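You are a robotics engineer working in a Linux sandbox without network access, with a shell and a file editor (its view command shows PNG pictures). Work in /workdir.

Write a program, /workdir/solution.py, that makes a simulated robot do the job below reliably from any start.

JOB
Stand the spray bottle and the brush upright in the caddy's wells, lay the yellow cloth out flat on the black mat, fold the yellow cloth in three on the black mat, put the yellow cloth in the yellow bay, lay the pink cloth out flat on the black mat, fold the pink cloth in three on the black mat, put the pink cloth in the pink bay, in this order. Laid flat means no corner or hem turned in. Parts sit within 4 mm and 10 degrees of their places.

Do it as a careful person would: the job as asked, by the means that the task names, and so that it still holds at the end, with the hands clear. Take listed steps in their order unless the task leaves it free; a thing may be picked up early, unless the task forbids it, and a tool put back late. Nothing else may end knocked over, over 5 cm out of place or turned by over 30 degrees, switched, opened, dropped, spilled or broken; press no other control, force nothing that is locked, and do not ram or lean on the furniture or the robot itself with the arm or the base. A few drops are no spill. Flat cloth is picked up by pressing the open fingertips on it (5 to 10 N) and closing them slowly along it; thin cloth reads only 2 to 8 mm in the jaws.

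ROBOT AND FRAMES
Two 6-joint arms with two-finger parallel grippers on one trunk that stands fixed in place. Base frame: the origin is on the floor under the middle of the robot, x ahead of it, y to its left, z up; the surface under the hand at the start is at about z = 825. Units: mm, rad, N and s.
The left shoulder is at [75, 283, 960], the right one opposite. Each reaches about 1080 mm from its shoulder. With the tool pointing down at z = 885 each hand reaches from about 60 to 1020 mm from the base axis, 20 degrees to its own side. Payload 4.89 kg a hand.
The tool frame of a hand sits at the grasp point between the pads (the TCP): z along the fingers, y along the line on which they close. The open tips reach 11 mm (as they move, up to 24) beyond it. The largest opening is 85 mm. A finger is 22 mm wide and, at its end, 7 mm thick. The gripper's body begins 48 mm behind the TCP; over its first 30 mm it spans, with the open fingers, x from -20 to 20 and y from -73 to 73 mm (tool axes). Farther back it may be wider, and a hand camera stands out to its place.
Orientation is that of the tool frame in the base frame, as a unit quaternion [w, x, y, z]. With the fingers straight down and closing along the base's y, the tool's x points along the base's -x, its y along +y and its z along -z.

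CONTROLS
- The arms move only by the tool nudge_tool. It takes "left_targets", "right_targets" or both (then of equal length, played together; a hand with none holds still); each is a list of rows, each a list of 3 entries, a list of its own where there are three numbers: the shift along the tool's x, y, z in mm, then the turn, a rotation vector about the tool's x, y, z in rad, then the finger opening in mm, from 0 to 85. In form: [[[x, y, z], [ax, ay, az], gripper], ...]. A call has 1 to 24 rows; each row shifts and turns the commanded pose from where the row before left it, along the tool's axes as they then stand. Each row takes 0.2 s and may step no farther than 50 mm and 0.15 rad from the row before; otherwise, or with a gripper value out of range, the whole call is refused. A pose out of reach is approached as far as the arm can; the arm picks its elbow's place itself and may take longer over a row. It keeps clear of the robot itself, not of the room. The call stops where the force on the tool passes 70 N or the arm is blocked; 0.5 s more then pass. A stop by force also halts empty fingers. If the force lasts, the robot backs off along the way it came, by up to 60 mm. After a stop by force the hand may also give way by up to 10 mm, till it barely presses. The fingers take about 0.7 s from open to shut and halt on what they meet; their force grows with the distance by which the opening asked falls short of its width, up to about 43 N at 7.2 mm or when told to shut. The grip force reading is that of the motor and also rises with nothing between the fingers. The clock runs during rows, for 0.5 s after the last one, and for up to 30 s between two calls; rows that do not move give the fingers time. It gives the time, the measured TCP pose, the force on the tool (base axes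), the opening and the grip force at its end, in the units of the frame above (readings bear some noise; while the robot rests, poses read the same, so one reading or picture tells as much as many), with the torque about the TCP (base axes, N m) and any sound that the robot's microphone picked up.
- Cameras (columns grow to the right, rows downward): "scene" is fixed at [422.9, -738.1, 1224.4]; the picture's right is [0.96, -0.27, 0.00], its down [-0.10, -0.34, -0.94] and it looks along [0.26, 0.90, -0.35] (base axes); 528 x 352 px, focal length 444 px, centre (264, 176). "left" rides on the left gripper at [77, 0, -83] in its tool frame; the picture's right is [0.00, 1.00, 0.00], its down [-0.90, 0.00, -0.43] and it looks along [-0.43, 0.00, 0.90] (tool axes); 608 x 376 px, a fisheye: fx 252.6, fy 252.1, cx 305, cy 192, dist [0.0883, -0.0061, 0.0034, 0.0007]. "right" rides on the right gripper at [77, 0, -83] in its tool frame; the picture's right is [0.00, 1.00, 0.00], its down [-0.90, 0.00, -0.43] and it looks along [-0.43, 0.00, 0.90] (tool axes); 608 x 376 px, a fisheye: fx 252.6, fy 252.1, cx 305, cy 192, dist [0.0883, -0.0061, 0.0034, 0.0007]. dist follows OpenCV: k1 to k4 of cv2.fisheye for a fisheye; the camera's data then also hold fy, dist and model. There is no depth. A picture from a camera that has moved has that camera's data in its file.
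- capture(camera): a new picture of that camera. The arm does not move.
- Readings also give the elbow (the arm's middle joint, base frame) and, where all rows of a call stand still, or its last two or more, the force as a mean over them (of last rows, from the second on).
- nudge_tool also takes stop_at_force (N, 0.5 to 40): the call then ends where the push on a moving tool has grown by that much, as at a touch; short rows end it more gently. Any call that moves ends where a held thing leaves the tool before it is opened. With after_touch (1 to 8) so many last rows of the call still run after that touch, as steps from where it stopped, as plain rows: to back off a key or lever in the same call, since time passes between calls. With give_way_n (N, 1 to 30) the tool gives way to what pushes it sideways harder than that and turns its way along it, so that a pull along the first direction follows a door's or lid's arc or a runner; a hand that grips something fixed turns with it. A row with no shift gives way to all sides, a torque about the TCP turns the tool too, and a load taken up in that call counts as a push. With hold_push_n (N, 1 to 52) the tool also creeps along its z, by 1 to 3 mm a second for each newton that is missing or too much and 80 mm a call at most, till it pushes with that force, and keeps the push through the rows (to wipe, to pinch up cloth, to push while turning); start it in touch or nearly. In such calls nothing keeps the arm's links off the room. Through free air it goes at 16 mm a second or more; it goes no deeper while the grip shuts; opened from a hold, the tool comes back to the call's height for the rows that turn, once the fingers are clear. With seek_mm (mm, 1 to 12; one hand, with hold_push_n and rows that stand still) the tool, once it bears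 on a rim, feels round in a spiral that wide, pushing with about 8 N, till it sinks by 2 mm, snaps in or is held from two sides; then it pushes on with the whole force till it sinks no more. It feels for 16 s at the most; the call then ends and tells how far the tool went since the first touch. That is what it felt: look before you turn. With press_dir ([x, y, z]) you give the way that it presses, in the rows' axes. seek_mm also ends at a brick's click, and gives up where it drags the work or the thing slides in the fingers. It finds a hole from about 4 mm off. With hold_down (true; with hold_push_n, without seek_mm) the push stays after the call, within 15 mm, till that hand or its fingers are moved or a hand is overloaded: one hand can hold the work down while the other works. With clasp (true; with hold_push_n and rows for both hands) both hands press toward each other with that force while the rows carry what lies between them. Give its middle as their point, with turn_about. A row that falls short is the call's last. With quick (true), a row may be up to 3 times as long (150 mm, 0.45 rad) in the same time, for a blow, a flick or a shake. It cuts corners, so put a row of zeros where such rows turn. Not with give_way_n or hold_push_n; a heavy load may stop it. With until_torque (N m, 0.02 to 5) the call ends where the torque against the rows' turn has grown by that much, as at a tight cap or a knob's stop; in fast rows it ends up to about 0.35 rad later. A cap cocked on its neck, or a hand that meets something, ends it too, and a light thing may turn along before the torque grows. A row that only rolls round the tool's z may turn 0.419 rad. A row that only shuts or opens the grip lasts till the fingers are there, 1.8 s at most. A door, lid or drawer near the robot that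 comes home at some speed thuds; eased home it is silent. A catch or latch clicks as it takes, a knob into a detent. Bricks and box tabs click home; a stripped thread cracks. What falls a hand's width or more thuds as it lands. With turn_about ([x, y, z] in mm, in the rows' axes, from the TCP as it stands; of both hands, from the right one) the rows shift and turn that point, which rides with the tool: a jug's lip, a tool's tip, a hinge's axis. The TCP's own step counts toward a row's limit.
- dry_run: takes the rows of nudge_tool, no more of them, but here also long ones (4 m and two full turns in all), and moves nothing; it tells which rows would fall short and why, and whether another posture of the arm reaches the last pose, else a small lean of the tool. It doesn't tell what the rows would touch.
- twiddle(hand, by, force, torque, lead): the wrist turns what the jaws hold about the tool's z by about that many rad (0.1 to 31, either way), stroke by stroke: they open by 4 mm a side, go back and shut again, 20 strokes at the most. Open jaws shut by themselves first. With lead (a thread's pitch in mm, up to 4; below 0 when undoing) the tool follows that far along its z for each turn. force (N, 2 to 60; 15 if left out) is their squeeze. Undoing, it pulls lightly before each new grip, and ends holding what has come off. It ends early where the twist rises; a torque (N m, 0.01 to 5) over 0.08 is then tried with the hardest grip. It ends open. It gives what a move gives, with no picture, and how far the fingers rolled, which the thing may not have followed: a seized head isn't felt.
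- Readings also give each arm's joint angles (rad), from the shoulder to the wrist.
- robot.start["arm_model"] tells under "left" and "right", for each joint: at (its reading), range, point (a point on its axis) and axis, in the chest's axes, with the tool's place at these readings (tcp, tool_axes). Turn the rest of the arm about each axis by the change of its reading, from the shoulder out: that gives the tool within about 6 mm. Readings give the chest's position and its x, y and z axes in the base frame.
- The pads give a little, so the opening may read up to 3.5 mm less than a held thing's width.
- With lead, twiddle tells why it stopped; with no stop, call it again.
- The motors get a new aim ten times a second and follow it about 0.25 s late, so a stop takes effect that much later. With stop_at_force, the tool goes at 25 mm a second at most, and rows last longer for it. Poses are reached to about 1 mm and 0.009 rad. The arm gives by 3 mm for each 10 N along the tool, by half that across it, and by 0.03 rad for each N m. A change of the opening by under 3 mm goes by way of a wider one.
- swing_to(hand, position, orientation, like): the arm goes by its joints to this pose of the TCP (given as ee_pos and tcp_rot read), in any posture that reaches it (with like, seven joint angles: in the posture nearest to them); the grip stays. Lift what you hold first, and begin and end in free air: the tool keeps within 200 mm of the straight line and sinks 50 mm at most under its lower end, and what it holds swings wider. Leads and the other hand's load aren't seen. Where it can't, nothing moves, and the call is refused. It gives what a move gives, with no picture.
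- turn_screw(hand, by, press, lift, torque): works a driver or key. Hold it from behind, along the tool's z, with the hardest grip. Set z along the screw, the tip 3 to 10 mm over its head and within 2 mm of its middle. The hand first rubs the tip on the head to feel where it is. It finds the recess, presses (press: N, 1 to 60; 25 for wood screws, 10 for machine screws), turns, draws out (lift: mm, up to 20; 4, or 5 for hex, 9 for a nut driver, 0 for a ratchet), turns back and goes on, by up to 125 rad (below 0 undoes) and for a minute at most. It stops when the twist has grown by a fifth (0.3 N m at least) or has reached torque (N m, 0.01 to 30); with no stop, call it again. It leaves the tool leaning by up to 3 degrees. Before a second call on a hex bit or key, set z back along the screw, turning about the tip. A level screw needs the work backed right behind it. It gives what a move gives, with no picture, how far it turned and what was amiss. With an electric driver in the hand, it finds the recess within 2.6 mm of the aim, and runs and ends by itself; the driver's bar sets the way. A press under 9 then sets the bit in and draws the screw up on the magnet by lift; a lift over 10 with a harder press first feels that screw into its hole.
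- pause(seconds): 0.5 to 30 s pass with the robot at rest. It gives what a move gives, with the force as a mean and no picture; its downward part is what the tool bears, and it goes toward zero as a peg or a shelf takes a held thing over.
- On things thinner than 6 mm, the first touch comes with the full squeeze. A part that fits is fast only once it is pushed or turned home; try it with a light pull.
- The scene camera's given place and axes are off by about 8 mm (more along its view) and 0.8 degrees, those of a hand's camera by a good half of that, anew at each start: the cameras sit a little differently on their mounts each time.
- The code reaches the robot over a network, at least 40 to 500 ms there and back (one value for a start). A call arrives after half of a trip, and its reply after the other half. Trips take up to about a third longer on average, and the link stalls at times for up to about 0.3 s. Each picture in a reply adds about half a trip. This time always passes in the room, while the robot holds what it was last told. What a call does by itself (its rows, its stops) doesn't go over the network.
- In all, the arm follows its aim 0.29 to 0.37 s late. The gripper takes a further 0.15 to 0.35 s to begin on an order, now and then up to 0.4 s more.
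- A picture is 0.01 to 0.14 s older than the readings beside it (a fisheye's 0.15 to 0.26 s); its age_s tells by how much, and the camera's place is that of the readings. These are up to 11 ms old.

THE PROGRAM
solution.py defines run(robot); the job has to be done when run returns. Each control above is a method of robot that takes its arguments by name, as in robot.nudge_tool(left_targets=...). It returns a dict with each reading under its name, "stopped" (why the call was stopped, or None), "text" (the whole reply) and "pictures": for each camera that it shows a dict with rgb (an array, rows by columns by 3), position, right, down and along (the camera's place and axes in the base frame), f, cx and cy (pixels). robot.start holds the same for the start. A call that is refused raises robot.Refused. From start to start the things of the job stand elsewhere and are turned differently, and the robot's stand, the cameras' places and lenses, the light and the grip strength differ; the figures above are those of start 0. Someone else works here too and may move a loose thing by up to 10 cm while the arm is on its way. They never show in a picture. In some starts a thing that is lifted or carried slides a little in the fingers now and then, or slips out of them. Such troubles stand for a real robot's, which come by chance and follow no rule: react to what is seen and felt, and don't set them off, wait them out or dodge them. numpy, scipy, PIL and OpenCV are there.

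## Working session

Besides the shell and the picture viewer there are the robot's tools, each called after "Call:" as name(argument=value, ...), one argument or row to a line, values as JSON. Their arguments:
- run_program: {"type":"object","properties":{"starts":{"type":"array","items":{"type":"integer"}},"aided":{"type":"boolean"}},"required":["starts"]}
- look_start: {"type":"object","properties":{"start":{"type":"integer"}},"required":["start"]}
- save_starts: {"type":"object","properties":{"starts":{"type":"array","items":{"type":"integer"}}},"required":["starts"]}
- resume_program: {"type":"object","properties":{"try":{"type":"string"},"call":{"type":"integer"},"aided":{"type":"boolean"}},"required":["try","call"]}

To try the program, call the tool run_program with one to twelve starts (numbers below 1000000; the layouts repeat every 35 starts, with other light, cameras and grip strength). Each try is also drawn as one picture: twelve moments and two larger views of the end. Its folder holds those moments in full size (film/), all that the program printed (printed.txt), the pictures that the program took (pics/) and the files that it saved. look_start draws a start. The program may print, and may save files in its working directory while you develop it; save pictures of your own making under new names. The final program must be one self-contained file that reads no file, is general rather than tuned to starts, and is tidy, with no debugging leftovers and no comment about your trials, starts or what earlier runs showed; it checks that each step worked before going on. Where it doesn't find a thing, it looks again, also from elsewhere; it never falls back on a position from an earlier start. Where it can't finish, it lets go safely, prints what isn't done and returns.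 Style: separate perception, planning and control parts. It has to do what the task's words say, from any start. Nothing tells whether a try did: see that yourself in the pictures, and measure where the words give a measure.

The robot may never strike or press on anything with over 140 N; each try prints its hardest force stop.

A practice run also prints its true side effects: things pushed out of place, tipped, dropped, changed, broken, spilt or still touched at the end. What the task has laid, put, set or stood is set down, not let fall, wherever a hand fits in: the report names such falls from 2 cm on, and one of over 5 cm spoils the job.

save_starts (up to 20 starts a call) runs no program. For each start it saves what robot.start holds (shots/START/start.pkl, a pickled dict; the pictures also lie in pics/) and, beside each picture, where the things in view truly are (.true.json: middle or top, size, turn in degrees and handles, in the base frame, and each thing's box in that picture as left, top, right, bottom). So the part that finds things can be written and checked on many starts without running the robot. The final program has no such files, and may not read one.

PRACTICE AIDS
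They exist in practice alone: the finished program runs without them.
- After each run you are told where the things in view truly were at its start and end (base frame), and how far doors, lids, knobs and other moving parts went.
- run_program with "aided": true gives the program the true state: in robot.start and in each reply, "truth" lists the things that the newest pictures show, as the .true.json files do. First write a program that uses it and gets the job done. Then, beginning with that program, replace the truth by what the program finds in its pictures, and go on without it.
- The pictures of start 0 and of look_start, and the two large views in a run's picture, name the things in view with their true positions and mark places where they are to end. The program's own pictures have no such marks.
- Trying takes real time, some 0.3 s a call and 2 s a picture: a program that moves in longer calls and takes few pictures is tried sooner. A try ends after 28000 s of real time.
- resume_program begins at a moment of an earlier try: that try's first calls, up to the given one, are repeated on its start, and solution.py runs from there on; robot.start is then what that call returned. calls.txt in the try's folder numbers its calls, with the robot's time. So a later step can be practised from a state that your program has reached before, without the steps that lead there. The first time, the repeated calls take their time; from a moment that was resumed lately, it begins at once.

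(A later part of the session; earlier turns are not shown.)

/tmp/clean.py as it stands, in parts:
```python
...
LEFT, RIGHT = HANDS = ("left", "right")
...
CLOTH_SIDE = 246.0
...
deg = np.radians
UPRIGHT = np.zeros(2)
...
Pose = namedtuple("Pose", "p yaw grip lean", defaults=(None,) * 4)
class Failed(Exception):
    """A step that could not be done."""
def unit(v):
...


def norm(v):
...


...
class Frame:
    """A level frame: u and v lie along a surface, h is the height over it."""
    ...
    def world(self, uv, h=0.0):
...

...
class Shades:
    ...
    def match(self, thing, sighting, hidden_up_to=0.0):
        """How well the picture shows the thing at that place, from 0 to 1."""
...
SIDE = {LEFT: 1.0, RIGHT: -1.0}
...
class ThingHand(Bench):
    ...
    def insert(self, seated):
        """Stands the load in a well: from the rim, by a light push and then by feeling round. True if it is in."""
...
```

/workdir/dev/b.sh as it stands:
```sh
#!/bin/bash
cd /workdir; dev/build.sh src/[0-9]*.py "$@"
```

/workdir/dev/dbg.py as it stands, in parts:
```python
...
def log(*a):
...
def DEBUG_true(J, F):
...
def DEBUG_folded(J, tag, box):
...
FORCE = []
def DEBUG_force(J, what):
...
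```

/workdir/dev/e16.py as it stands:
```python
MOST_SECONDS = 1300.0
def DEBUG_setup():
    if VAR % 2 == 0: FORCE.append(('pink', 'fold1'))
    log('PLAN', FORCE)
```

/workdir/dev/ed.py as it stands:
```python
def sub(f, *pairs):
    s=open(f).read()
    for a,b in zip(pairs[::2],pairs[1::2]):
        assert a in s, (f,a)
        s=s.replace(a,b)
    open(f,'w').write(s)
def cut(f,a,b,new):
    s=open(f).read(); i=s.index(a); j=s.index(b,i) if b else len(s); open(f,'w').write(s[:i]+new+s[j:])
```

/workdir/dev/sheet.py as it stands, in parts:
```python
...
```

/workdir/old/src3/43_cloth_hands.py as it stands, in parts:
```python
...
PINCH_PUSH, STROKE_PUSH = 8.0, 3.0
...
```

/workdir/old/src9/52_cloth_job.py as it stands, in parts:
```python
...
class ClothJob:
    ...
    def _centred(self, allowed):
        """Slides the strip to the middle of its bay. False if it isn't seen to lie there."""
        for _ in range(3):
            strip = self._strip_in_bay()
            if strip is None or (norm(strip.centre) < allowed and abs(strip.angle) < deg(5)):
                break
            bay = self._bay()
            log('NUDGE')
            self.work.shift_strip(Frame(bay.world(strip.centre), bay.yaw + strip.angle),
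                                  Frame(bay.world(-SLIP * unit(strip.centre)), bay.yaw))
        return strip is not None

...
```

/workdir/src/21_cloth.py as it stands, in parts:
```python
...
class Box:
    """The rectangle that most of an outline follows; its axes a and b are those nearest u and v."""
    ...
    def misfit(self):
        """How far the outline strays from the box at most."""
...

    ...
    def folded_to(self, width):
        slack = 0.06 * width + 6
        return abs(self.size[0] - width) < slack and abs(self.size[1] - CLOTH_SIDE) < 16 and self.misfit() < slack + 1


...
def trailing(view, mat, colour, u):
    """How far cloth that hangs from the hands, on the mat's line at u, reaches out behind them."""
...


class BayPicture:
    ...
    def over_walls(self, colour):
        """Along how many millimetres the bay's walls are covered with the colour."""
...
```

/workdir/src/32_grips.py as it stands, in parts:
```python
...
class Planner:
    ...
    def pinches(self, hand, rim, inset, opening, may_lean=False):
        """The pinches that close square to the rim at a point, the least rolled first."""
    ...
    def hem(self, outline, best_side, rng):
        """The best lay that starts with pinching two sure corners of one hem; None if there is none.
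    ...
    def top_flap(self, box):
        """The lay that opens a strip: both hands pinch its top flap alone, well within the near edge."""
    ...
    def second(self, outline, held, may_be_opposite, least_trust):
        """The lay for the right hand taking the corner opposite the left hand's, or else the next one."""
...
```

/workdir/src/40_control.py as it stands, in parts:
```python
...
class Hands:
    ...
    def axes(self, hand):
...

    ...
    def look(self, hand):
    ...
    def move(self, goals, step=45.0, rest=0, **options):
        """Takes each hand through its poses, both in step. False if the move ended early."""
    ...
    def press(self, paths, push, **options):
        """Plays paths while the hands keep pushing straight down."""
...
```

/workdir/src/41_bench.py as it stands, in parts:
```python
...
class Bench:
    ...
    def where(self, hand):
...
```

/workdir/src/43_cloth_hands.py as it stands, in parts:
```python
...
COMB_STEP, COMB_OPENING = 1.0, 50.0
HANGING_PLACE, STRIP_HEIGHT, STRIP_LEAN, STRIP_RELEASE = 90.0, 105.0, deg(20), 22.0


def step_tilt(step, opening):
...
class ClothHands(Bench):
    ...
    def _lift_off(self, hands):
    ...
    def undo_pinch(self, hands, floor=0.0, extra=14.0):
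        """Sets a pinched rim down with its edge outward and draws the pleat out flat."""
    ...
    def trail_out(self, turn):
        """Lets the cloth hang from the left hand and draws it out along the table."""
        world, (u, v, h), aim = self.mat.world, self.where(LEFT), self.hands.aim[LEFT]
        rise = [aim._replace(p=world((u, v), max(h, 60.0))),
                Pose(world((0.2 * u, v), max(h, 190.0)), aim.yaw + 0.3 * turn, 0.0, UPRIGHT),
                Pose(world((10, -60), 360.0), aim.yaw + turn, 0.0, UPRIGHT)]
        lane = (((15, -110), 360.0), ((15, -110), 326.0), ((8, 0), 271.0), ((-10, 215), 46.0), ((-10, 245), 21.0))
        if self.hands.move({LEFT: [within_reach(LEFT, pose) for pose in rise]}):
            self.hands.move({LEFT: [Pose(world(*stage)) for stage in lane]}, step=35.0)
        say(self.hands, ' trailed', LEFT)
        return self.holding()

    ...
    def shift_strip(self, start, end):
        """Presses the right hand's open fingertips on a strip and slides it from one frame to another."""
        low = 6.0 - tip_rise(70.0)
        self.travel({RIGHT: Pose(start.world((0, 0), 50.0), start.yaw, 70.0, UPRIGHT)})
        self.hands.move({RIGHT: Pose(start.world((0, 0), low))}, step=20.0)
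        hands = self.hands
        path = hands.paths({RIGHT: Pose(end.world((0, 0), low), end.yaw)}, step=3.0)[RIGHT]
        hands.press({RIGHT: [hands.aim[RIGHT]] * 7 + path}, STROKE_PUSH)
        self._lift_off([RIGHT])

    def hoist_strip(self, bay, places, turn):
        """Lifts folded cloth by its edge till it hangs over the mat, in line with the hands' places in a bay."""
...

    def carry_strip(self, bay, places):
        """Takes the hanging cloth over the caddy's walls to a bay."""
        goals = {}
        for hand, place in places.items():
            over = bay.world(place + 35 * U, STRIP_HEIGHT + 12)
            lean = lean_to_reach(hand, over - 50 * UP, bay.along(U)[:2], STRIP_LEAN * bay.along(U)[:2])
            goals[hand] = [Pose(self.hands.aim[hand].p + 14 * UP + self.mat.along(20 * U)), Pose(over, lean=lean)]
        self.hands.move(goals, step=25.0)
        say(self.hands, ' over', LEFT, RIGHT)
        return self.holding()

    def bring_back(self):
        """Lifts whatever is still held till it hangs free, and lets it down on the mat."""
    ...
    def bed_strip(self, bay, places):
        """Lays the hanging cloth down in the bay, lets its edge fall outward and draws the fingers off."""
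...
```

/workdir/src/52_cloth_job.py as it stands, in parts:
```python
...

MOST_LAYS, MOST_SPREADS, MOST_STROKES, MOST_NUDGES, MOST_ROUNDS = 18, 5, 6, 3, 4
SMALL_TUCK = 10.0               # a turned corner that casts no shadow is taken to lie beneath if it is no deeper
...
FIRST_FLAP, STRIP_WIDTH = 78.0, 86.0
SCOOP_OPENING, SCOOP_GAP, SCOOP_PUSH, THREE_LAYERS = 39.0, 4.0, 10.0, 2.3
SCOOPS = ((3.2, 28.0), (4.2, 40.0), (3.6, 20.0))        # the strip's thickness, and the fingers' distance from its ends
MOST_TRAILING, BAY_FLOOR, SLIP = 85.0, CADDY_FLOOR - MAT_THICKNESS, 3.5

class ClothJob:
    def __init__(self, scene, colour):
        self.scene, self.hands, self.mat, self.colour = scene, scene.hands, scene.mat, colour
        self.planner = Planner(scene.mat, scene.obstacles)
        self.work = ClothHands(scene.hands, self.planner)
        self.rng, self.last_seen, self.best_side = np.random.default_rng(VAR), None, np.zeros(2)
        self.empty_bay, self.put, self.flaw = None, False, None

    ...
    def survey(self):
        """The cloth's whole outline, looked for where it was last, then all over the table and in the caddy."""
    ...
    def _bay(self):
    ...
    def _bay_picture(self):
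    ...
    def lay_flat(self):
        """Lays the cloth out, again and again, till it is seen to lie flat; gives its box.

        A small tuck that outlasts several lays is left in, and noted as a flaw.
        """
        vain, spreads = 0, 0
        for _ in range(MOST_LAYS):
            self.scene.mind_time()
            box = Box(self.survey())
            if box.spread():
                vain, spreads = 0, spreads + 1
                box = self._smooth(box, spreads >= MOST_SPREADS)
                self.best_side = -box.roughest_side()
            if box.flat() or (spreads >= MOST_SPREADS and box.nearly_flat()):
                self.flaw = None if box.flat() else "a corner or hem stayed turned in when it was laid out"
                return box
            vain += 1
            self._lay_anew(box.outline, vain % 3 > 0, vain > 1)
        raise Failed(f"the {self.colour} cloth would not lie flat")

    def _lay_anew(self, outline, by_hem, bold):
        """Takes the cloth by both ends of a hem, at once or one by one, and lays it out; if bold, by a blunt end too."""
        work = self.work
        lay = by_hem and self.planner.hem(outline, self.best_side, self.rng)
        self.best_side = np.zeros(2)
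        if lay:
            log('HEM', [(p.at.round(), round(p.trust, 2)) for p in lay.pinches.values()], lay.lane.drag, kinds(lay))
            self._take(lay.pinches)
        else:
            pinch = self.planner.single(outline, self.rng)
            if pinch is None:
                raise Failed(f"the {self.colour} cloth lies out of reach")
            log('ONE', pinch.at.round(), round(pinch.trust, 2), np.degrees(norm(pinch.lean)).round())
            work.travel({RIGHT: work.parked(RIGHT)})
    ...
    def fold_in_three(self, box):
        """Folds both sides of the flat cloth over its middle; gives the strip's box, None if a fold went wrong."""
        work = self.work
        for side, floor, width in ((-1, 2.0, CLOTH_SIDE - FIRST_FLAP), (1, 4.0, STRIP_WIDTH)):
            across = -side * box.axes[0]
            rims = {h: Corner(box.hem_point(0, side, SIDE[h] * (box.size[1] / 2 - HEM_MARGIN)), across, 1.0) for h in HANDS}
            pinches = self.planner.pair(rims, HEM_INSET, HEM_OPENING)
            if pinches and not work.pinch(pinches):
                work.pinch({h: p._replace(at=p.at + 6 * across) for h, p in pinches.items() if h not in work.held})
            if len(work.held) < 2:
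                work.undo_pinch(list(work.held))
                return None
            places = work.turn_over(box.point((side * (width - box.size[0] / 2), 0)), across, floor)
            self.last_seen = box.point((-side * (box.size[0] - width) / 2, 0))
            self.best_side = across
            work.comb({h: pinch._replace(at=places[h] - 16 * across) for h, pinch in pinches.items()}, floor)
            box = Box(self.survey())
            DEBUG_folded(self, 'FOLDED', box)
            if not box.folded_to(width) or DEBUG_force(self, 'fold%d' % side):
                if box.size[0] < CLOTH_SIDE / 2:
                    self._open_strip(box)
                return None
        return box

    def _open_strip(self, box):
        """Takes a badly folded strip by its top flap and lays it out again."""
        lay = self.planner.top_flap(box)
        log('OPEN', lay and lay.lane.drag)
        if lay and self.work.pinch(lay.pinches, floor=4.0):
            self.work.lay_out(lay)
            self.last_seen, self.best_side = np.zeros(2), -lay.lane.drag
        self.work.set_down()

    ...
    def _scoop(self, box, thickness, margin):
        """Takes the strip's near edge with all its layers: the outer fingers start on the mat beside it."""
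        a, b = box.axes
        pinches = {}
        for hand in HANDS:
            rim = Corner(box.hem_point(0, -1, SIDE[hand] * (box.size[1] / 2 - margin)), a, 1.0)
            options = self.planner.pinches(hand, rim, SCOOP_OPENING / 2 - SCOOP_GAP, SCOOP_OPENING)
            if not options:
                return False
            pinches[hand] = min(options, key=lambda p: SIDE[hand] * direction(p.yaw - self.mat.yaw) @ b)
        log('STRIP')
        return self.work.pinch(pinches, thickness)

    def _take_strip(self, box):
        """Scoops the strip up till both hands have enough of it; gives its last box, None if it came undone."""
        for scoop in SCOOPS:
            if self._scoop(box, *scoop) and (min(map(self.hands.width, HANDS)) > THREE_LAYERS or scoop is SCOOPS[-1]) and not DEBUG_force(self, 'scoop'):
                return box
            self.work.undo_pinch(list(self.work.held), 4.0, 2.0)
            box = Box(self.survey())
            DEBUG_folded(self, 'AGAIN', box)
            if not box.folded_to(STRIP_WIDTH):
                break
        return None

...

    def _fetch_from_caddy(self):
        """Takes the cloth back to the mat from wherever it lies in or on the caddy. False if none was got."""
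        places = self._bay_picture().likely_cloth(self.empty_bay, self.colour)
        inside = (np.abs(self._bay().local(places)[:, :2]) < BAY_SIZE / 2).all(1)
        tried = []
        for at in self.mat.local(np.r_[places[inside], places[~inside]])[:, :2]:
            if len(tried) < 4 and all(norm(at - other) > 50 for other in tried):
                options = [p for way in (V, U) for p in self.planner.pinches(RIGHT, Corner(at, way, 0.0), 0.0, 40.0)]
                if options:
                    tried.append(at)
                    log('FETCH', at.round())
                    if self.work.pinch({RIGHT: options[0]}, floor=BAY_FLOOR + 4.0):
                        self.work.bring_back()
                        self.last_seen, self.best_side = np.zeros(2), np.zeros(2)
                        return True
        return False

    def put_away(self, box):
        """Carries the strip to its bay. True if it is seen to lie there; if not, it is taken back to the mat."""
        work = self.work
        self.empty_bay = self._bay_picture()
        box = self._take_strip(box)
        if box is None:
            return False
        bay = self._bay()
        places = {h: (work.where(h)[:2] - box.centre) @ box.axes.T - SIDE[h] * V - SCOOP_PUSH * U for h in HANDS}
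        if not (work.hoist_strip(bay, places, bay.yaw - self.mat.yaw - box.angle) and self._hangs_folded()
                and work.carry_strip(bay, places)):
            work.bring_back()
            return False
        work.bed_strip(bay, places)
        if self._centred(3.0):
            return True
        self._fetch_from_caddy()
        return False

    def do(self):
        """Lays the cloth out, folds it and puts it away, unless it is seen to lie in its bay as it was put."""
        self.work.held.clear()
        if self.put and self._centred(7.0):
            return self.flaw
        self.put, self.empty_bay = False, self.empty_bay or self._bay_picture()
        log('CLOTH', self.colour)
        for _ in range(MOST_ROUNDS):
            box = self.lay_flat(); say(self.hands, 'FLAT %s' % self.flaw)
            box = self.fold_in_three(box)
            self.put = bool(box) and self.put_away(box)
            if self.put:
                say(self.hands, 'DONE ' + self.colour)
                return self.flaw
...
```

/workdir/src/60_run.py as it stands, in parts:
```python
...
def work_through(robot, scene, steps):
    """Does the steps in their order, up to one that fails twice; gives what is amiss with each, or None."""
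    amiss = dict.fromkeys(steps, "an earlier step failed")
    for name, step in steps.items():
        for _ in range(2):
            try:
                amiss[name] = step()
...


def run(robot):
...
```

```bash
cd /workdir && cat runs/02[0-2]_*/log.txt | grep "^FOLDED" | python3 -c "
import sys,re
import numpy as np
a=[];b=[]
for l in sys.stdin:
    m=re.match(r'FOLDED \[(.*?)\] \[(.*?)\] (\S+) (\S+)',l); s=list(map(float,m[2].split()))
    (a if s[0]>125 else b).append((s[0],s[1],float(m[3]),float(m[4])))
for x in (a,b):
    x=sorted(x,key=lambda r:-r[3]); print(len(x),' '.join('%.0f/%.0f/%.0f°/m%.1f'%r for r in x[:16]))
    print('  widths',np.percentile([r[0] for r in x],[0,5,25,50,75,95,100]))
"; grep -v "^ \|^view\|^BOX\|^SLIDE" runs/022_start1189/log.txt | head -50 | cut -c1-140
```

```text
75 145/244/-1°/m16.0 162/251/3°/m15.9 149/245/9°/m15.0 169/248/-0°/m14.5 170/244/6°/m14.0 162/248/4°/m13.1 163/249/2°/m11.7 163/245/3°/m10.3 156/250/11°/m9.9 166/248/-1°/m8.5 174/245/2°/m8.3 165/247/-2°/m8.2 167/249/-6°/m7.5 169/246/-1°/m7.4 169/248/-2°/m7.2 167/251/1°/m7.2
  widths [145.  153.7 162.5 167.  168.  170.3 174. ]
67 86/254/0°/m19.8 79/251/13°/m12.1 86/255/-19°/m11.7 81/251/6°/m10.4 89/261/-1°/m9.9 88/254/9°/m9.8 84/251/16°/m8.6 80/254/0°/m8.4 88/251/-3°/m8.3 79/249/-4°/m8.0 80/249/-4°/m8.0 82/254/-0°/m7.8 81/248/0°/m7.4 88/255/5°/m6.9 90/250/2°/m6.7 81/254/5°/m6.7
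  widths [70.  80.  81.  82.  86.  89.7 92. ]
VAR 912
PLAN [('pink', 'fold1')]
CAL [540.67, 41.67, 827.0] , -44.983 , [[1.75749, 0.56605, -10.65561, -0.00872, -0.00231, -0.00819], [-0.79615, -3.03771, -3.25072, -0.00348
cal t 17.9 wall 34
CADDY [ 773.3 -152.5  829. ] -44.93
PICK spray bottle [630.2 251.4 825. ] [  0. -10. -40.]
stopped in row 4 (left hand): it sank and bears again, or is held from two sides; the commanded pose is now the measured one
CADDY [ 773.8 -153.7  829. ] -44.72
CADDY [ 774.  -153.2  829. ] -44.67
PICK brush [719.6 351.5 825. ] [-30. 100. 100.]
stopped in row 24 (left hand): the held thing left the tool; the commanded pose is now the measured one
CADDY [ 773.5 -153.8  829. ] -44.78
FETCH brush Grasp(hand='right', along=38.25, depth=3.0, yaw=np.float64(0.7919729134270681), tilt=np.float64(0.0), opening=37.0) -4.3
ROLL
CADDY [ 767.2 -148.   829. ] -45.43
FETCH brush Grasp(hand='right', along=38.25, depth=5.5, yaw=np.float64(-2.349619740162725), tilt=np.float64(0.0), opening=37.0) -2.2
ROLL
CADDY [ 767.5 -148.2  829. ] -45.38
FETCH brush Grasp(hand='right', along=38.25, depth=5.5, yaw=np.float64(-2.349619740162725), tilt=np.float64(0.0), opening=24.0) -3.7
ROLL
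CADDY [ 767.6 -148.1  829. ] -45.41
FETCH brush Grasp(hand='right', along=38.25, depth=5.5, yaw=np.float64(-2.280220670007224), tilt=np.float64(0.0), opening=37.0) 8.3
CADDY [ 767.3 -148.1  829. ] -45.37
RIGHTING brush Grasp(hand='left', along=38.25, depth=5.5, yaw=np.float64(-2.0005538897638595), tilt=np.float64(-0.7853981633974483), opening
CADDY [ 767.2 -147.8  829. ] -45.4
RIGHTING brush Grasp(hand='left', along=38.25, depth=5.5, yaw=np.float64(-2.396436820949315), tilt=np.float64(-0.7853981633974483), opening=
CADDY [ 767.2 -148.5  829. ] -45.38
PICK brush [564.5  41.7 827. ] [-30.  90.  90.]
stopped in row 4 (left hand): it sank and bears again, or is held from two sides; the commanded pose is now the measured one
CADDY [ 767.5 -148.   829. ] -45.34
CADDY [ 766.9 -147.7  829. ] -45.36
CLOTH yellow
ONE [-73. 272.] 0.62 0.0
DIAG [-10.  14.] 0.75 d 233 [-1. -0.] QQ 0.0
SECOND [29. 40.] 0.93 d 183 [0. 1.] PP 0.0
HEM [(array([-97., -77.]), np.float64(0.76)), (array([ 81., -89.]), np.float64(0.96))] [-0. -1.] PP
ONE [92. 92.] 0.92 0.0
ONE [ 15. 234.] 0.43 0.0
ONE [50. 35.] 0.9 0.0
DIAG [19. 46.] 0.41 d 199 [-1. -0.] QQ 0.0
SECOND [-25.  70.] 0.04 d 116 [0. 1.] PP 28.0
ONE [-68. 125.] 0.7 0.0
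DIAG [76. 48.] 0.63 d 213 [-1. -0.] QQ 0.0
DIAG [40. 31.] 0.54 d 218 [-1. -0.] QQ 0.0
SECOND [43. 10.] 0.05 d 216 [0. 1.] PP 0.0
HEM [(array([-87., -42.]), np.float64(0.93)), (array([121., -62.]), np.float64(0.91))] [-0. -1.] PP
FLAT None t 969.0 wall 2368
FOLDED [23.4  5.6] [170. 248.] 1.0 4.4 False TRUE [12.  4.  3.] top 17 -54,-121,2 108,-113,8 99,122,14 -61,126,1
FOLDED [-16.7   3.8] [ 82. 250.] 0.6 6.2 True TRUE [-17.    1.9   4. ] top 20 -55,-121,3 20,-121,6 18,127,1 -60,126,1
CADDY [ 767.4 -148.1  829. ] -45.24
```

```bash
cd /workdir && python3 - <<'E'
import glob,re,subprocess
args=[]
for d in sorted(glob.glob('runs/02[0-2]_*')):
    last=None; L=open(d+'/log.txt').read().split('\n'); out=[]
    for l in L:
        if l.startswith('view'): last=int(l.split()[1])
        m=re.match(r'FOLDED \[(.*?)\] \[(.*?)\] (\S+) (\S+)',l)
        if m: out.append((last,float(m[2].split()[0]),float(m[3]),float(m[4])))
    for i,o in enumerate(out):
        if (o[1]>125 and o[3]>9.5) or (o[1]<125 and (o[3]>8.5)):
            nxt=out[i+1] if o[1]>125 and i+1<len(out) and out[i+1][1]<125 and out[i+1][0]==o[0]+1 else None
            print(d[5:],o,nxt)
            a='%s%s:%d'%(d[5:8],d[-4:],o[0])+(',%d'%nxt[0] if nxt else '')
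            args.append(a)
subprocess.run(['python3','dev/sheet.py','230','7']+args)
E
```

```text
020_start1157 (17, 162.0, 3.7, 13.1) None
020_start1157 (23, 162.0, 3.0, 15.9) None
020_start1162 (35, 89.0, -0.7, 9.9) None
020_start1163 (17, 163.0, 1.6, 11.7) (18, 81.0, 1.8, 4.1)
021_start1170 (54, 86.0, 0.0, 19.8) None
021_start1171 (10, 149.0, 8.8, 15.0) None
021_start1173 (20, 169.0, -0.4, 14.5) (21, 82.0, -0.3, 7.8)
021_start1175 (12, 170.0, 6.2, 14.0) (13, 81.0, 5.6, 10.4)
021_start1175 (13, 81.0, 5.6, 10.4) None
022_start1179 (25, 145.0, -0.7, 16.0) None
022_start1183 (40, 79.0, 13.1, 12.1) None
022_start1185 (12, 156.0, 11.4, 9.9) (13, 84.0, 16.0, 8.6)
022_start1185 (13, 84.0, 16.0, 8.6) None
022_start1187 (35, 86.0, -19.0, 11.7) None
022_start1190 (43, 163.0, 2.9, 10.3) (44, 88.0, 9.3, 9.8)
022_start1190 (44, 88.0, 9.3, 9.8) None
```

View /tmp/a.png

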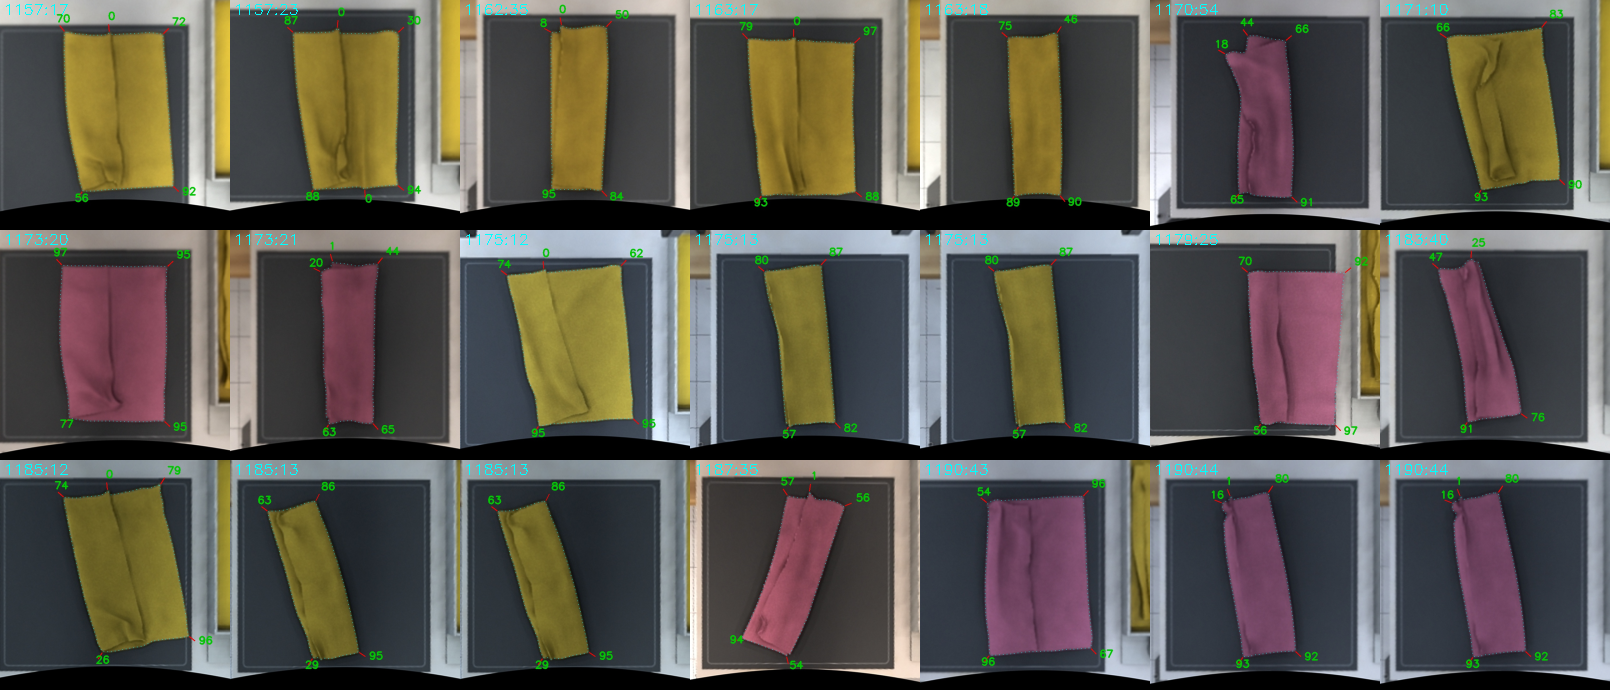

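```bash
cd /workdir && cp -r src old/src10 && python3 - <<'E'
import sys; sys.path.insert(0,'dev')
from ed import sub, cut
f='src/43_cloth_hands.py'
sub(f,'''                Pose(world((0.2 * u, v), max(h, 190.0)), aim.yaw + 0.3 * turn, 0.0, UPRIGHT),
''','''                Pose(world((0.2 * u, v), max(h, 190.0)), aim.yaw + 0.3 * turn, 0.0, UPRIGHT),
                Pose(world((0, 0.8 * v), 330.0), aim.yaw + 0.6 * turn, 0.0, UPRIGHT),
''')
sub(f,'''HANGING_PLACE, STRIP_HEIGHT, STRIP_LEAN, STRIP_RELEASE = 90.0, 105.0, deg(20), 22.0
''','''HANGING_PLACE, STRIP_HEIGHT, STRIP_LEAN, STRIP_RELEASE = 90.0, 105.0, deg(20), 22.0
WAY_BACK = ((18, 82), (28, 52), (10, 42), (-14, 28), (-31, 15))     # from the hanging place: along u, and height
''')
sub(f,'''        """Presses the right hand's open fingertips on a strip and slides it from one frame to another."""''',
'''        """Presses the right hand's open fingertips on a strip and slides it from one frame to another; False if they snag."""''')
sub(f,'''        hands.press({RIGHT: [hands.aim[RIGHT]] * 7 + path}, STROKE_PUSH)
        self._lift_off([RIGHT])
''','''        smooth = hands.press({RIGHT: [hands.aim[RIGHT]] * 6 + path}, STROKE_PUSH)
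        self._lift_off([RIGHT])
        return smooth
''')
sub(f,'''    def carry_strip(self, bay, places):''','''    def lay_back(self):
        """Lowers the hanging strip to the mat so that a flap which has fallen open is folded over again."""
        if self.held:
            self.hands.move({h: [Pose(self.mat.world((HANGING_PLACE + u, self.where(h)[1] - 30), height)) for u, height in WAY_BACK]
                             for h in self.held}, step=15.0)

    def carry_strip(self, bay, places):''')
f='src/21_cloth.py'
sub(f,'self.misfit() < slack + 1','self.misfit() < slack')
f='src/60_run.py'
sub(f,'up to one that fails twice;','up to one that fails three times;','for _ in range(2):','for _ in range(3):')
f='src/52_cloth_job.py'
sub(f,'MOST_LAYS, MOST_SPREADS, MOST_STROKES, MOST_NUDGES, MOST_ROUNDS = 18, 5, 6, 3, 4','MOST_LAYS, MOST_SPREADS, MOST_STROKES, MOST_ROUNDS = 18, 5, 6, 4')
sub(f,'''SCOOP_OPENING, SCOOP_GAP, SCOOP_PUSH, THREE_LAYERS = 39.0, 4.0, 10.0, 2.3
''','''SCOOP_OPENING, SCOOP_GAP, THREE_LAYERS = 39.0, 4.0, 2.3
SCOOP_PUSH = np.array([10.0, -1.0])                     # how the closing fingers shift the strip
''')
sub(f,'MOST_TRAILING, BAY_FLOOR, SLIP = 85.0,','MOST_TRAILING, BAY_FLOOR, SLIP = 42.0,')
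sub(f,'self.empty_bay, self.put, self.flaw = None, False, None','self.empty_bay, self.put, self.snagged, self.flaw = None, False, False, None')
sub(f,'''                if box.size[0] < CLOTH_SIDE / 2:
                    self._open_strip(box)
                return None''','''                self._open_strip(box)
                return None''')
sub(f,'''        lay = self.planner.top_flap(box)
''','''        lay = box.size[0] < CLOTH_SIDE / 2 and self.planner.top_flap(box)
''')
cut(f,'    def _take_strip(self, box):','    def _fetch_from_caddy(self):','''    def _hang_strip(self, box, bay):
        """Scoops the strip up till it hangs folded from both hands; gives their places on it, None if it came undone."""
        work = self.work
        for scoop in SCOOPS:
            last = scoop is SCOOPS[-1]
            if self._scoop(box, *scoop) and (min(map(self.hands.width, HANDS)) > THREE_LAYERS or last or DEBUG_force(self, 'weak')):
                places = {h: (work.where(h)[:2] - box.centre) @ box.axes.T - SIDE[h] * V - SCOOP_PUSH for h in HANDS}
                if work.hoist_strip(bay, places, bay.yaw - self.mat.yaw - box.angle) and self._trailing() < MOST_TRAILING * (1 + last):
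                    return places
                log('LAYBACK')
                work.lay_back()
            work.undo_pinch(list(work.held), 4.0, 2.0)
            self.last_seen = box.centre
            box = Box(self.survey())
            DEBUG_folded(self, 'AGAIN', box)
            if not box.folded_to(STRIP_WIDTH):
                break
        self._open_strip(box)
        return None

    def _trailing(self):
        """How far a flap of the lifted strip trails on the mat."""
        reach = [trailing(self.hands.look(h), self.mat, self.colour, HANGING_PLACE) for h in HANDS]
        log('HANG', np.round(reach), DEBUG_true(self, self.mat))
        return max(reach)

    def _centred(self, *tolerances):
        """Slides the strip to the middle of its bay, once for each tolerance that it is out of.

        False if it isn't seen to lie in the bay.
        """
        for allowed in (*tolerances, None):
            picture, bay = self._bay_picture(), self._bay()
            strip = picture.strip(self.empty_bay)
            within = strip is not None and picture.over_walls(self.colour) <= 15
            log('INBAY', strip and (strip.centre.round(1), round(np.degrees(strip.angle), 1)), within, DEBUG_true(self, bay))
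            if strip is None or allowed is None or (within and norm(strip.centre) < allowed and abs(strip.angle) < deg(7)):
                self.snagged = self.snagged and strip is None
                return within
            log('NUDGE')
            self.snagged = not self.work.shift_strip(Frame(bay.world(strip.centre), bay.yaw + strip.angle),
                                                     Frame(bay.world(-SLIP * unit(strip.centre)), bay.yaw))

''')
cut(f,'    def put_away(self, box):','    def do(self):','''    def put_away(self, box):
        """Carries the strip to its bay. True if it is seen to lie there; if not, it is taken back to the mat."""
        work = self.work
        self.empty_bay, bay = self._bay_picture(), self._bay()
        places = self._hang_strip(box, bay)
        if places is None:
            return False
        if not work.carry_strip(bay, places):
            work.bring_back()
            return False
        work.bed_strip(bay, places)
        if self._centred(4.0, 6.5):
            return True
        if not self.snagged:
            self._fetch_from_caddy()
        return False

''')
sub(f,'''        for _ in range(MOST_ROUNDS):
            box = self.lay_flat()''','''        for _ in range(MOST_ROUNDS):
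            if self.snagged:
                raise Failed(f"the {self.colour} cloth has caught on a finger")
            box = self.lay_flat()''')
sub(f,'''            options = self.planner.pinches(hand, rim, SCOOP_OPENING / 2 - SCOOP_GAP, SCOOP_OPENING)
''','''            options = self.planner.pinches(hand, rim, SCOOP_OPENING / 2 - SCOOP_GAP + 14 * DEBUG_force(self, 'flap ' + hand), SCOOP_OPENING)
''')
E
cat dev/strip.py; cat dev/fake.py | head -80
```

```text
"""Builds the tidy program from src/: all hooks for practice are taken out."""
import re, glob, sys
s = ''.join(open(f).read() for f in sorted(glob.glob('/workdir/src/[0-9]*.py')))
s = s.replace('default_rng(VAR)', 'default_rng(0)').replace('DEBUG_colours()', 'DYES')
s = re.sub(r" (and not|or) DEBUG_force\(self, '[^']*'( % side)?\)", '', s)
s = re.sub(r"DEBUG_drop\(self, thing, (.*)\)\)$", r"\1)", s, flags=re.M)
s = re.sub(r"; (say|log|DEBUG_\w+)\(.*$", '', s, flags=re.M)
s = re.sub(r"^ *((if|for) [^\n]*: |robot = )?(say|log|DEBUG_\w+)\(.*\n", '', s, flags=re.M)
assert not re.search(r'DEBUG|\bVAR\b|\bsay\(|[^.]\blog\(', s), re.findall(r'.*(?:DEBUG|\bVAR\b|\bsay\(|[^.]\blog\().*', s)
compile(s, 'solution.py', 'exec')
open(sys.argv[1], 'w').write(s)
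"""Runs solution.py against a kinematic stand-in, with pictures redrawn from a flat drawing, to catch plain bugs."""
import sys, pickle, os, glob, json
exec(open('/workdir/solution.py').read())
class Fake:
    class Refused(Exception): pass
    def __init__(s, start, states):
        s.start = pickle.load(open('/workdir/shots/%d/start.pkl' % start, 'rb')); s.r = {k: v for k, v in s.start.items() if k != 'pictures'}
        s.p = {h: np.array(s.r[h + '_ee_pos'], float) for h in HANDS}; s.R = {h: Rotation.from_quat([0, 1, 0, 0]).as_matrix() for h in HANDS}
        T = {t['name']: t for c in ('scene', 'left', 'right') for t in json.load(open(f'/workdir/shots/{start}/pics/000_{c}.true.json'))['things']}
        s.r['stopped'] = None; s.r['text'] = ''; s.calls = 0; s.states = states; s.M = Frame(T['black mat']['top'], deg(-45)); s.C = Frame(s.M.world((302, 27.6), 2), deg(-45))
        s.things = {th.name: [np.r_[T[n]['centre'][:2], 825.], UP.copy()] for th, n in ((BOTTLE, 'screen spray bottle'), (BRUSH, 'dusting brush'))}; s.held = None
        s.pinkat = s.M.local(T['pink cloth']['centre'])[:2]; s.worst = 99
        s.start = dict(s.start); s.start['pictures'] = {h: s.capture(h, s.start)['pictures'][h] for h in HANDS}
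    def floor(s, p):
        for th in THINGS:
            if norm((s.C.world(th.well) - p)[:2]) < 2.5: return 829.
            if norm((s.C.world(th.well) - p)[:2]) < 25: return 853.5
        return 827. if np.abs(s.M.local(p)[:2]).max() < 153 else 825.
    def nudge_tool(s, **k):
        s.calls += 1; n = None; s.r['stopped'] = None
        if k.get('stop_at_force') == 1.2:
            m = int(max(1, (215 - norm(s.p[LEFT] - s.p[RIGHT])) / 6)); k = {x: v[:m] for x, v in k.items() if 'targets' in x}; s.r['stopped'] = 'as much as was asked'
        for h in HANDS:
            rows = k.get(h + '_targets')
            if not rows: continue
            assert len(rows) <= 24 and n in (None, len(rows)); n = len(rows)
            for d, t, g in rows:
                assert norm(d) <= 50 and norm(t) <= 0.15 and 0 <= g <= 85, (d, t, g)
                s.p[h] = s.p[h] + s.R[h] @ d; s.R[h] = s.R[h] @ Rotation.from_rotvec(t).as_matrix()
                y, l = yaw_and_lean(s.R[h])
                tip = s.p[h] + 24 * s.R[h][:, 2]; st = norm(wrist(h, tip, l)[1] - SHOULDER[h])
                if st > 800: log('  !! REACH', h, s.M.local(tip).round(), round(st))
                if k.get('stop_at_force') == 1.2 and len([1 for x in HANDS if k.get(x + '_targets')]) == 2 and h == RIGHT and norm(s.p[LEFT] - s.p[RIGHT]) > 200: break
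                for th in THINGS:
                    f, a = s.things[th.name]
                    if h == LEFT and s.held and s.held[0] is th:
                        f, a = s.things[th.name] = [s.p[h] + s.R[h] @ s.held[1], s.R[h] @ s.held[2]]
                        if g > th.width:
                            s.held = None
                            if f[2] > s.floor(f) + 15: s.things[th.name] = [np.r_[f[:2], s.floor(f) + th.width / 2], np.r_[direction(f[0]), 0]]
                            else: s.things[th.name] = [np.r_[f[:2], s.floor(f)], UP.copy()]
                        elif k.get('stop_at_force') and f[2] < s.floor(f): s.r['stopped'] = 'as much as was asked'
                    elif h == LEFT and g < th.width and norm(np.cross(tip - f, a)) < 12 and 10 < (tip - f) @ a < th.length:
                        f = f - s.R[h][:, 1] * ((f - tip) @ s.R[h][:, 1]); s.held = (th, s.R[h].T @ (f - s.p[h]), s.R[h].T @ a)
                    else:
                        c, r = hand_balls(h, Pose(tip, y, g, l)); tc, tr = thing_balls(th, f, a)
                        gap = (norm(c[:, None] - tc) - r[:, None] - tr).min()
                        if gap < -3 and norm(np.cross(tip - f, a)) > 15: log('  !! HIT', h, th.name, round(gap), s.M.local(tip).round())
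                if s.r['stopped'] and k.get('stop_at_force'): break
            x, y, z, w = Rotation.from_matrix(s.R[h]).as_quat()
            s.r[h + '_ee_pos'] = s.p[h].round(1).tolist(); s.r[h + '_tcp_rot'] = [w, x, y, z]
            s.r[h + '_gripper_width'] = s.held[0].width - 2 if s.held and h == LEFT else max(g, 2.5 if 'STRIP' not in open('log.txt').read().split('CLOTH')[-1] else 5.0)
        s.r['t'] += 0.2 * n + 0.5
        return dict(s.r)
    def pause(s, seconds): return dict(s.r)
    def capture(s, camera, start=None):
        h = camera; pic = dict(s.start['pictures'][h]); R = s.R[h]
        pic.update(position=s.p[h] + R @ [77, 0, -83], right=R @ [0, 1, 0], down=R @ unit([-0.9, 0, -0.43]), along=R @ unit([-0.43, 0, 0.9]))
        v = View(pic, h, 85); px = np.stack(np.meshgrid(np.arange(608), np.arange(376)), -1)
        ray = v.ray(px); on = lambda F, hh: F.local(v.place + ray * (F.origin[2] + hh - v.place[2]) / ray[..., 2:])[..., :2]
        q = on(s.M, 0); img = np.full((376, 608, 3), 200, np.uint8); img[(np.abs(q) < 153).all(-1)] = 55
        RGB = {'yellow': (190, 150, 30), 'pink': (190, 90, 130)}
        c0, c1, c2 = on(s.C, 0), on(s.C, 22), on(s.C, 24.5)
        for name, b in BAYS.items(): img[(np.abs(c0 - b) < BAY_SIZE / 2).all(-1) & (np.abs(c1 - b) < BAY_SIZE / 2).all(-1)] = RGB[name]
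        for th in THINGS: img[norm(c2 - th.well) < th.bore / 2] = 110
        for name, poly in s.states(s).items():
            top = np.zeros((2400, 2400), np.uint8); cv2.fillPoly(top, [np.int32(np.array(poly, float) * 2 + 1000)], 1)
            i = np.clip(q * 2 + 1000, 0, 2399).astype(int); img[top[i[..., 1], i[..., 0]] > 0] = RGB[name] if s.M.local(s.C.origin)[0] - 122 > np.mean(poly, 0)[0] or np.mean(poly, 0)[1] > 200 else np.array(RGB[name]) * 1.15
        for th in sorted(THINGS, key=lambda th: -norm(s.things[th.name][0] - v.place)):
            f, a = s.things[th.name]; ac = unit(np.cross(a, [.6, 0, .8])); ring = direction(np.arange(0, 6.28, .2)).T @ np.array([ac, np.cross(a, ac)])
            for lo, hi, r, sh in sorted(th.parts, key=lambda p: -abs((p[0] + p[1]) / 2 - (v.place - f) @ a)):
                pts = v.project(np.concatenate([f + e * a + r * ring for e in (lo, hi)]))
                cv2.fillConvexPoly(img, cv2.convexHull(np.int32(pts * 16)), {BLUE: (40, 80, 160), DARK: (35, 35, 35), PALE: (190, 190, 190)}[sh], cv2.LINE_AA, 4)
        pic['rgb'] = cv2.GaussianBlur(img, (0, 0), 0.7); return {'pictures': {h: pic}}
def states(s):
    parts = (open('log.txt').read() if os.path.exists('log.txt') else '').split('CLOTH')[1:] + ['', '']
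    def one(t, heap, bay):
        if t.count(' over ') > 0: return np.array([(-41, -123), (41, -123), (41, 123), (-41, 123)]) + (302, 27.6) + BAYS[bay]
        if ' hoisted' in t: return [(80, -123), (100, -123), (100, 123), (80, 123)]
        if t.count(' flipped') == 2: return [(-42, -123), (42, -123), (42, 123), (-42, 123)]
```

```bash
cd /workdir && python3 dev/sheet.py 230 7 0221189:7-23,28-31
```

```text
(no output)
```

View /tmp/a.png

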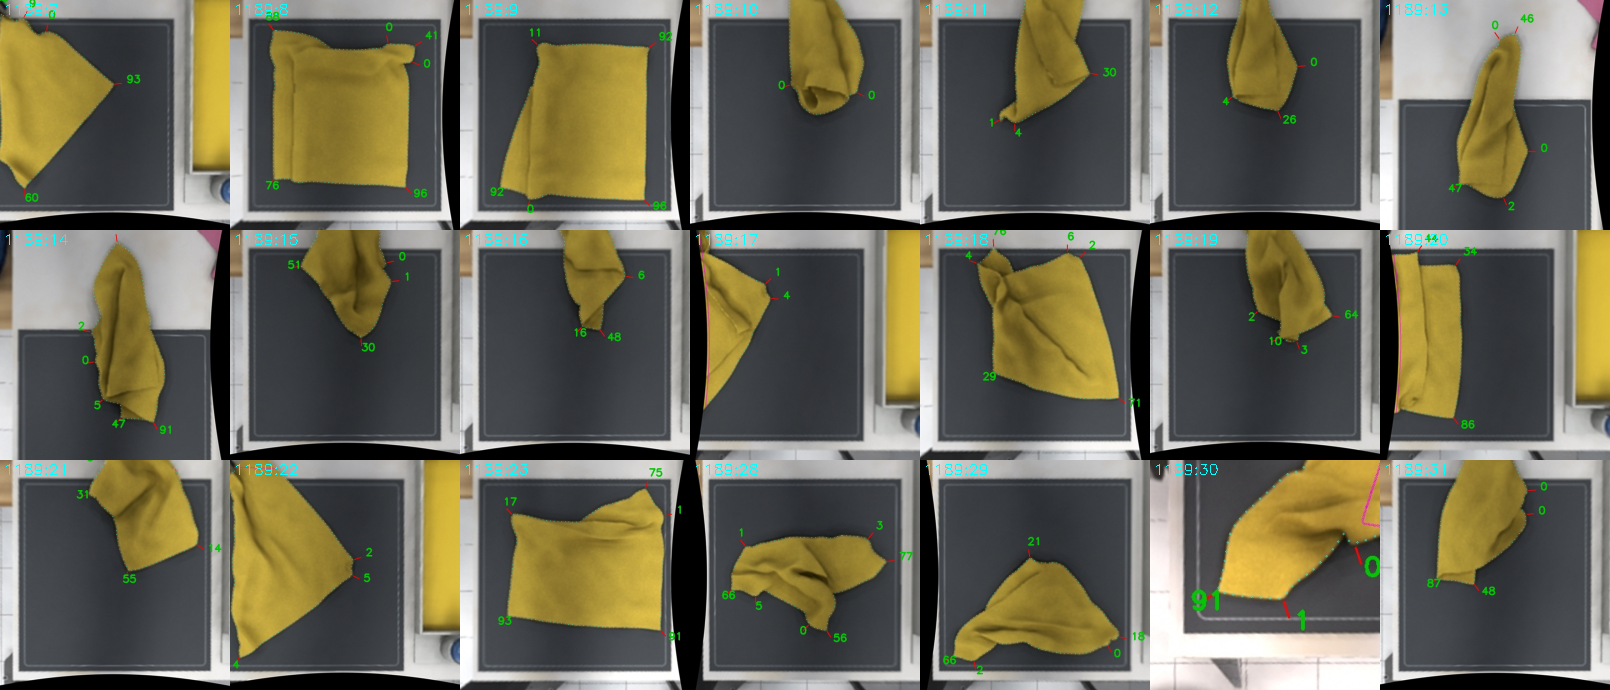

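```bash
cd /workdir && python3 - <<'E'
import sys; sys.path.insert(0,'dev')
from ed import sub, cut
f='src/52_cloth_job.py'
sub(f,'        vain, spreads = 0, 0\n','        vain, hems, spreads = 0, 0, 0\n',
 'vain, spreads = 0, spreads + 1','vain, hems, spreads = 0, 0, spreads + 1',
 '''            vain += 1
            self._lay_anew(box.outline, vain % 3 > 0, vain > 1)
''','''            lay = hems < MOST_HEMS and self.planner.hem(box.outline, self.best_side, self.rng)
            self._lay_anew(box.outline, lay, vain > 0)
            vain, hems, self.best_side = vain + 1, hems + 1 if lay else 0, np.zeros(2)
''',
 '''    def _lay_anew(self, outline, by_hem, bold):
        """Takes the cloth by both ends of a hem, at once or one by one, and lays it out; if bold, by a blunt end too."""
        work = self.work
        lay = by_hem and self.planner.hem(outline, self.best_side, self.rng)
        self.best_side = np.zeros(2)
''','''    def _lay_anew(self, outline, lay, bold):
        """Lays the cloth out by both ends of a hem: those of a given lay, or else ends that are found one by one.

        If bold, a blunt end will do as the second.
        """
        work = self.work
''',
 'MOST_LAYS, MOST_SPREADS, MOST_STROKES, MOST_ROUNDS = 18, 5, 6, 4','MOST_LAYS, MOST_HEMS, MOST_SPREADS, MOST_STROKES, MOST_ROUNDS = 18, 2, 5, 6, 4')
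sub('dev/strip.py','''s = re.sub(r"DEBUG_drop''','''s = s.replace(" + 14 * DEBUG_force(self, 'flap ' + hand)", '')
s = re.sub(r"DEBUG_drop''')
open('dev/e17.py','w').write('''MOST_SECONDS = 1300.0
def DEBUG_setup():
    both, one = ('yellow', 'pink') if VAR % 2 else ('pink', 'yellow')
    FORCE.extend([(both, 'flap left'), (both, 'flap right'), (both, 'weak'), (one, 'flap ' + HANDS[VAR // 2 % 2]), (one, 'weak')])
    log('PLAN', FORCE)
''')
E
sed -n 80,140p dev/fake.py; dev/b.sh dev/{dbg,e17}.py && python3 dev/fake.py 3 1 | tail -3; grep -v "^view\|caddyfit\|CADDY" /tmp/f3/log.txt | sed -n '/CLOTH/,$p' | cut -c1-120 | head -50
```

```text
        if t.count(' flipped') == 2: return [(-42, -123), (42, -123), (42, 123), (-42, 123)]
        if t.count(' flipped') == 1: return np.array([(-41, -123), (123, -123), (123, 123), (-41, 123)]) * (-1 if 'SIDE 1' in t else 1, 1)
        if t.count('taut') > 2 and t.count('UNROLL') > 2: return [(-123, -123), (123, -123), (123, 123), (-123, 123)]
        if t.count('taut') > 1: return [(-123, -123), (100, -123), (123, -100), (123, 123), (-123, 123)]
        if 'taut' in t: return [(-100, 190), (-100, -130), (74, 30)]
        if 'trailed' in t: return [(-10, 275), (-60, 130), (-60, 60), (0, 0), (60, 60), (60, 130)]
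        return heap
    heap = np.array([(-103, 268), (-50, 235), (50, 235), (70, 330), (-75, 320)])
    return {'yellow': one(parts[0], heap, 'yellow'), 'pink': one(parts[1], heap - (0, 290) + s.pinkat, 'pink')}
if __name__ == '__main__':
    d = '/tmp/f%s' % sys.argv[1]; os.makedirs(d, exist_ok=True); os.chdir(d); os.system('rm -f *; touch log.txt')
    f = Fake(int(sys.argv[1]), states)
    if len(sys.argv) > 2: variant = lambda r: int(sys.argv[2])
    run(f); print(sys.argv[1:], 'calls', f.calls, 't', round(f.r['t']), [(f.C.local(p).round(1)) for p, a in f.things.values()], [l.strip() for l in open('log.txt') if '!!' in l or 'FAIL' in l][:4])
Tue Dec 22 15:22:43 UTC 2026
Both things stand in their wells and both cloths lie folded in their bays.
['3', '1'] calls 270 t 560 [array([ -59.3, -143.9,    0. ]), array([  59.9, -143.7,    0. ])] []
CLOTH yellow
ONE [-73. 271.] 0.93 0.0
 shut t 110.6 l w2.5 wall 10
 pinched t 111.5 l w2.5 wall 10
 trailed t 120.2 l w2.5 wall 10
DIAG [-4. 30.] 0.98 d 215 [-1. -0.] QQ 0.0
 shut t 130.70000000000002 r w2.5 wall 11
 pinched t 131.60000000000002 r w2.5 wall 11
 taut 202 t 134.4 l w2.5 r w2.5 wall 11
 laid t 137.5 l w2.5 r w2.5 wall 11
SECOND [44. 26.] 0.87 d 192 [0. 1.] PP 0.0
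 shut t 151.7 r w2.5 wall 11
 pinched t 152.6 r w2.5 wall 11
 taut 204 t 156.8 l w2.5 r w2.5 wall 11
 laid t 160.70000000000002 l w2.5 r w2.5 wall 11
BOX [0. 0.] [245. 246.] -0.0 [1, 16, 1, 1] [98, 0, 94, 96] 11.4 cr 0 A 0.989 
UNROLL (1, -1) True
BOX [0. 0.] [246. 246.] 0.0 [1, 16, 1, 1] [97, 1, 93, 95] 11.6 cr 0 A 0.989 
HEM [(array([-97., 105.]), np.float64(0.95)), (array([ -97., -104.]), np.float64(0.97))] [-0. -1.] PP
 shut t 187.80000000000004 l w2.5 r w2.5 wall 13
 pinched t 188.70000000000005 l w2.5 r w2.5 wall 13
 taut 205 t 192.70000000000005 l w2.5 r w2.5 wall 13
 laid t 196.40000000000003 l w2.5 r w2.5 wall 13
BOX [0. 0.] [245. 246.] -0.0 [1, 16, 1, 1] [97, 0, 92, 96] 11.4 cr 0 A 0.989 
UNROLL (1, -1) True
BOX [0. 0.] [245. 246.] -0.0 [1, 16, 1, 1] [98, 1, 92, 95] 11.6 cr 0 A 0.989 
HEM [(array([-105.,   98.]), np.float64(0.96)), (array([106.,  98.]), np.float64(0.92))] [0. 1.] PP
 shut t 226.8000000000001 l w2.5 r w2.5 wall 14
 pinched t 227.7000000000001 l w2.5 r w2.5 wall 14
 taut 209 t 231.10000000000008 l w2.5 r w2.5 wall 14
 laid t 235.00000000000009 l w2.5 r w2.5 wall 14
BOX [-0.  0.] [245. 246.] 0.0 [1, 16, 1, 0] [91, 1, 97, 91] 10.9 cr 0 A 0.987 
UNROLL (1, -1) True
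BOX [-0.  0.] [245. 246.] 0.0 [1, 1, 1, 0] [92, 98, 96, 92] 0.9 cr 0 A 0.991 
FLAT None t 254.2000000000001 wall 15
 shut t 261.9000000000001 l w2.5 r w2.5 wall 15
 pinched t 262.80000000000007 l w2.5 r w2.5 wall 15
 flipped t 265.70000000000005 l w2.5 r w2.5 wall 15
FOLDED [41.3 -0.1] [164. 245.] 0.0 0.9 False 
 shut t 283.49999999999994 l w2.5 r w2.5 wall 16
 pinched t 284.3999999999999 l w2.5 r w2.5 wall 16
 flipped t 287.2999999999999 l w2.5 r w2.5 wall 16
FOLDED [ 0.3 -0.1] [ 84. 245.] 0.0 1.0 True 
FORCED flap left
FORCED flap right
STRIP
 shut t 308.79999999999984 l w5.0 r w5.0 wall 16
 pinched t 309.6999999999998 l w5.0 r w5.0 wall 16
 hoisted t 311.3999999999998 l w5.0 r w5.0 wall 16
HANG [2. 8.] 
```

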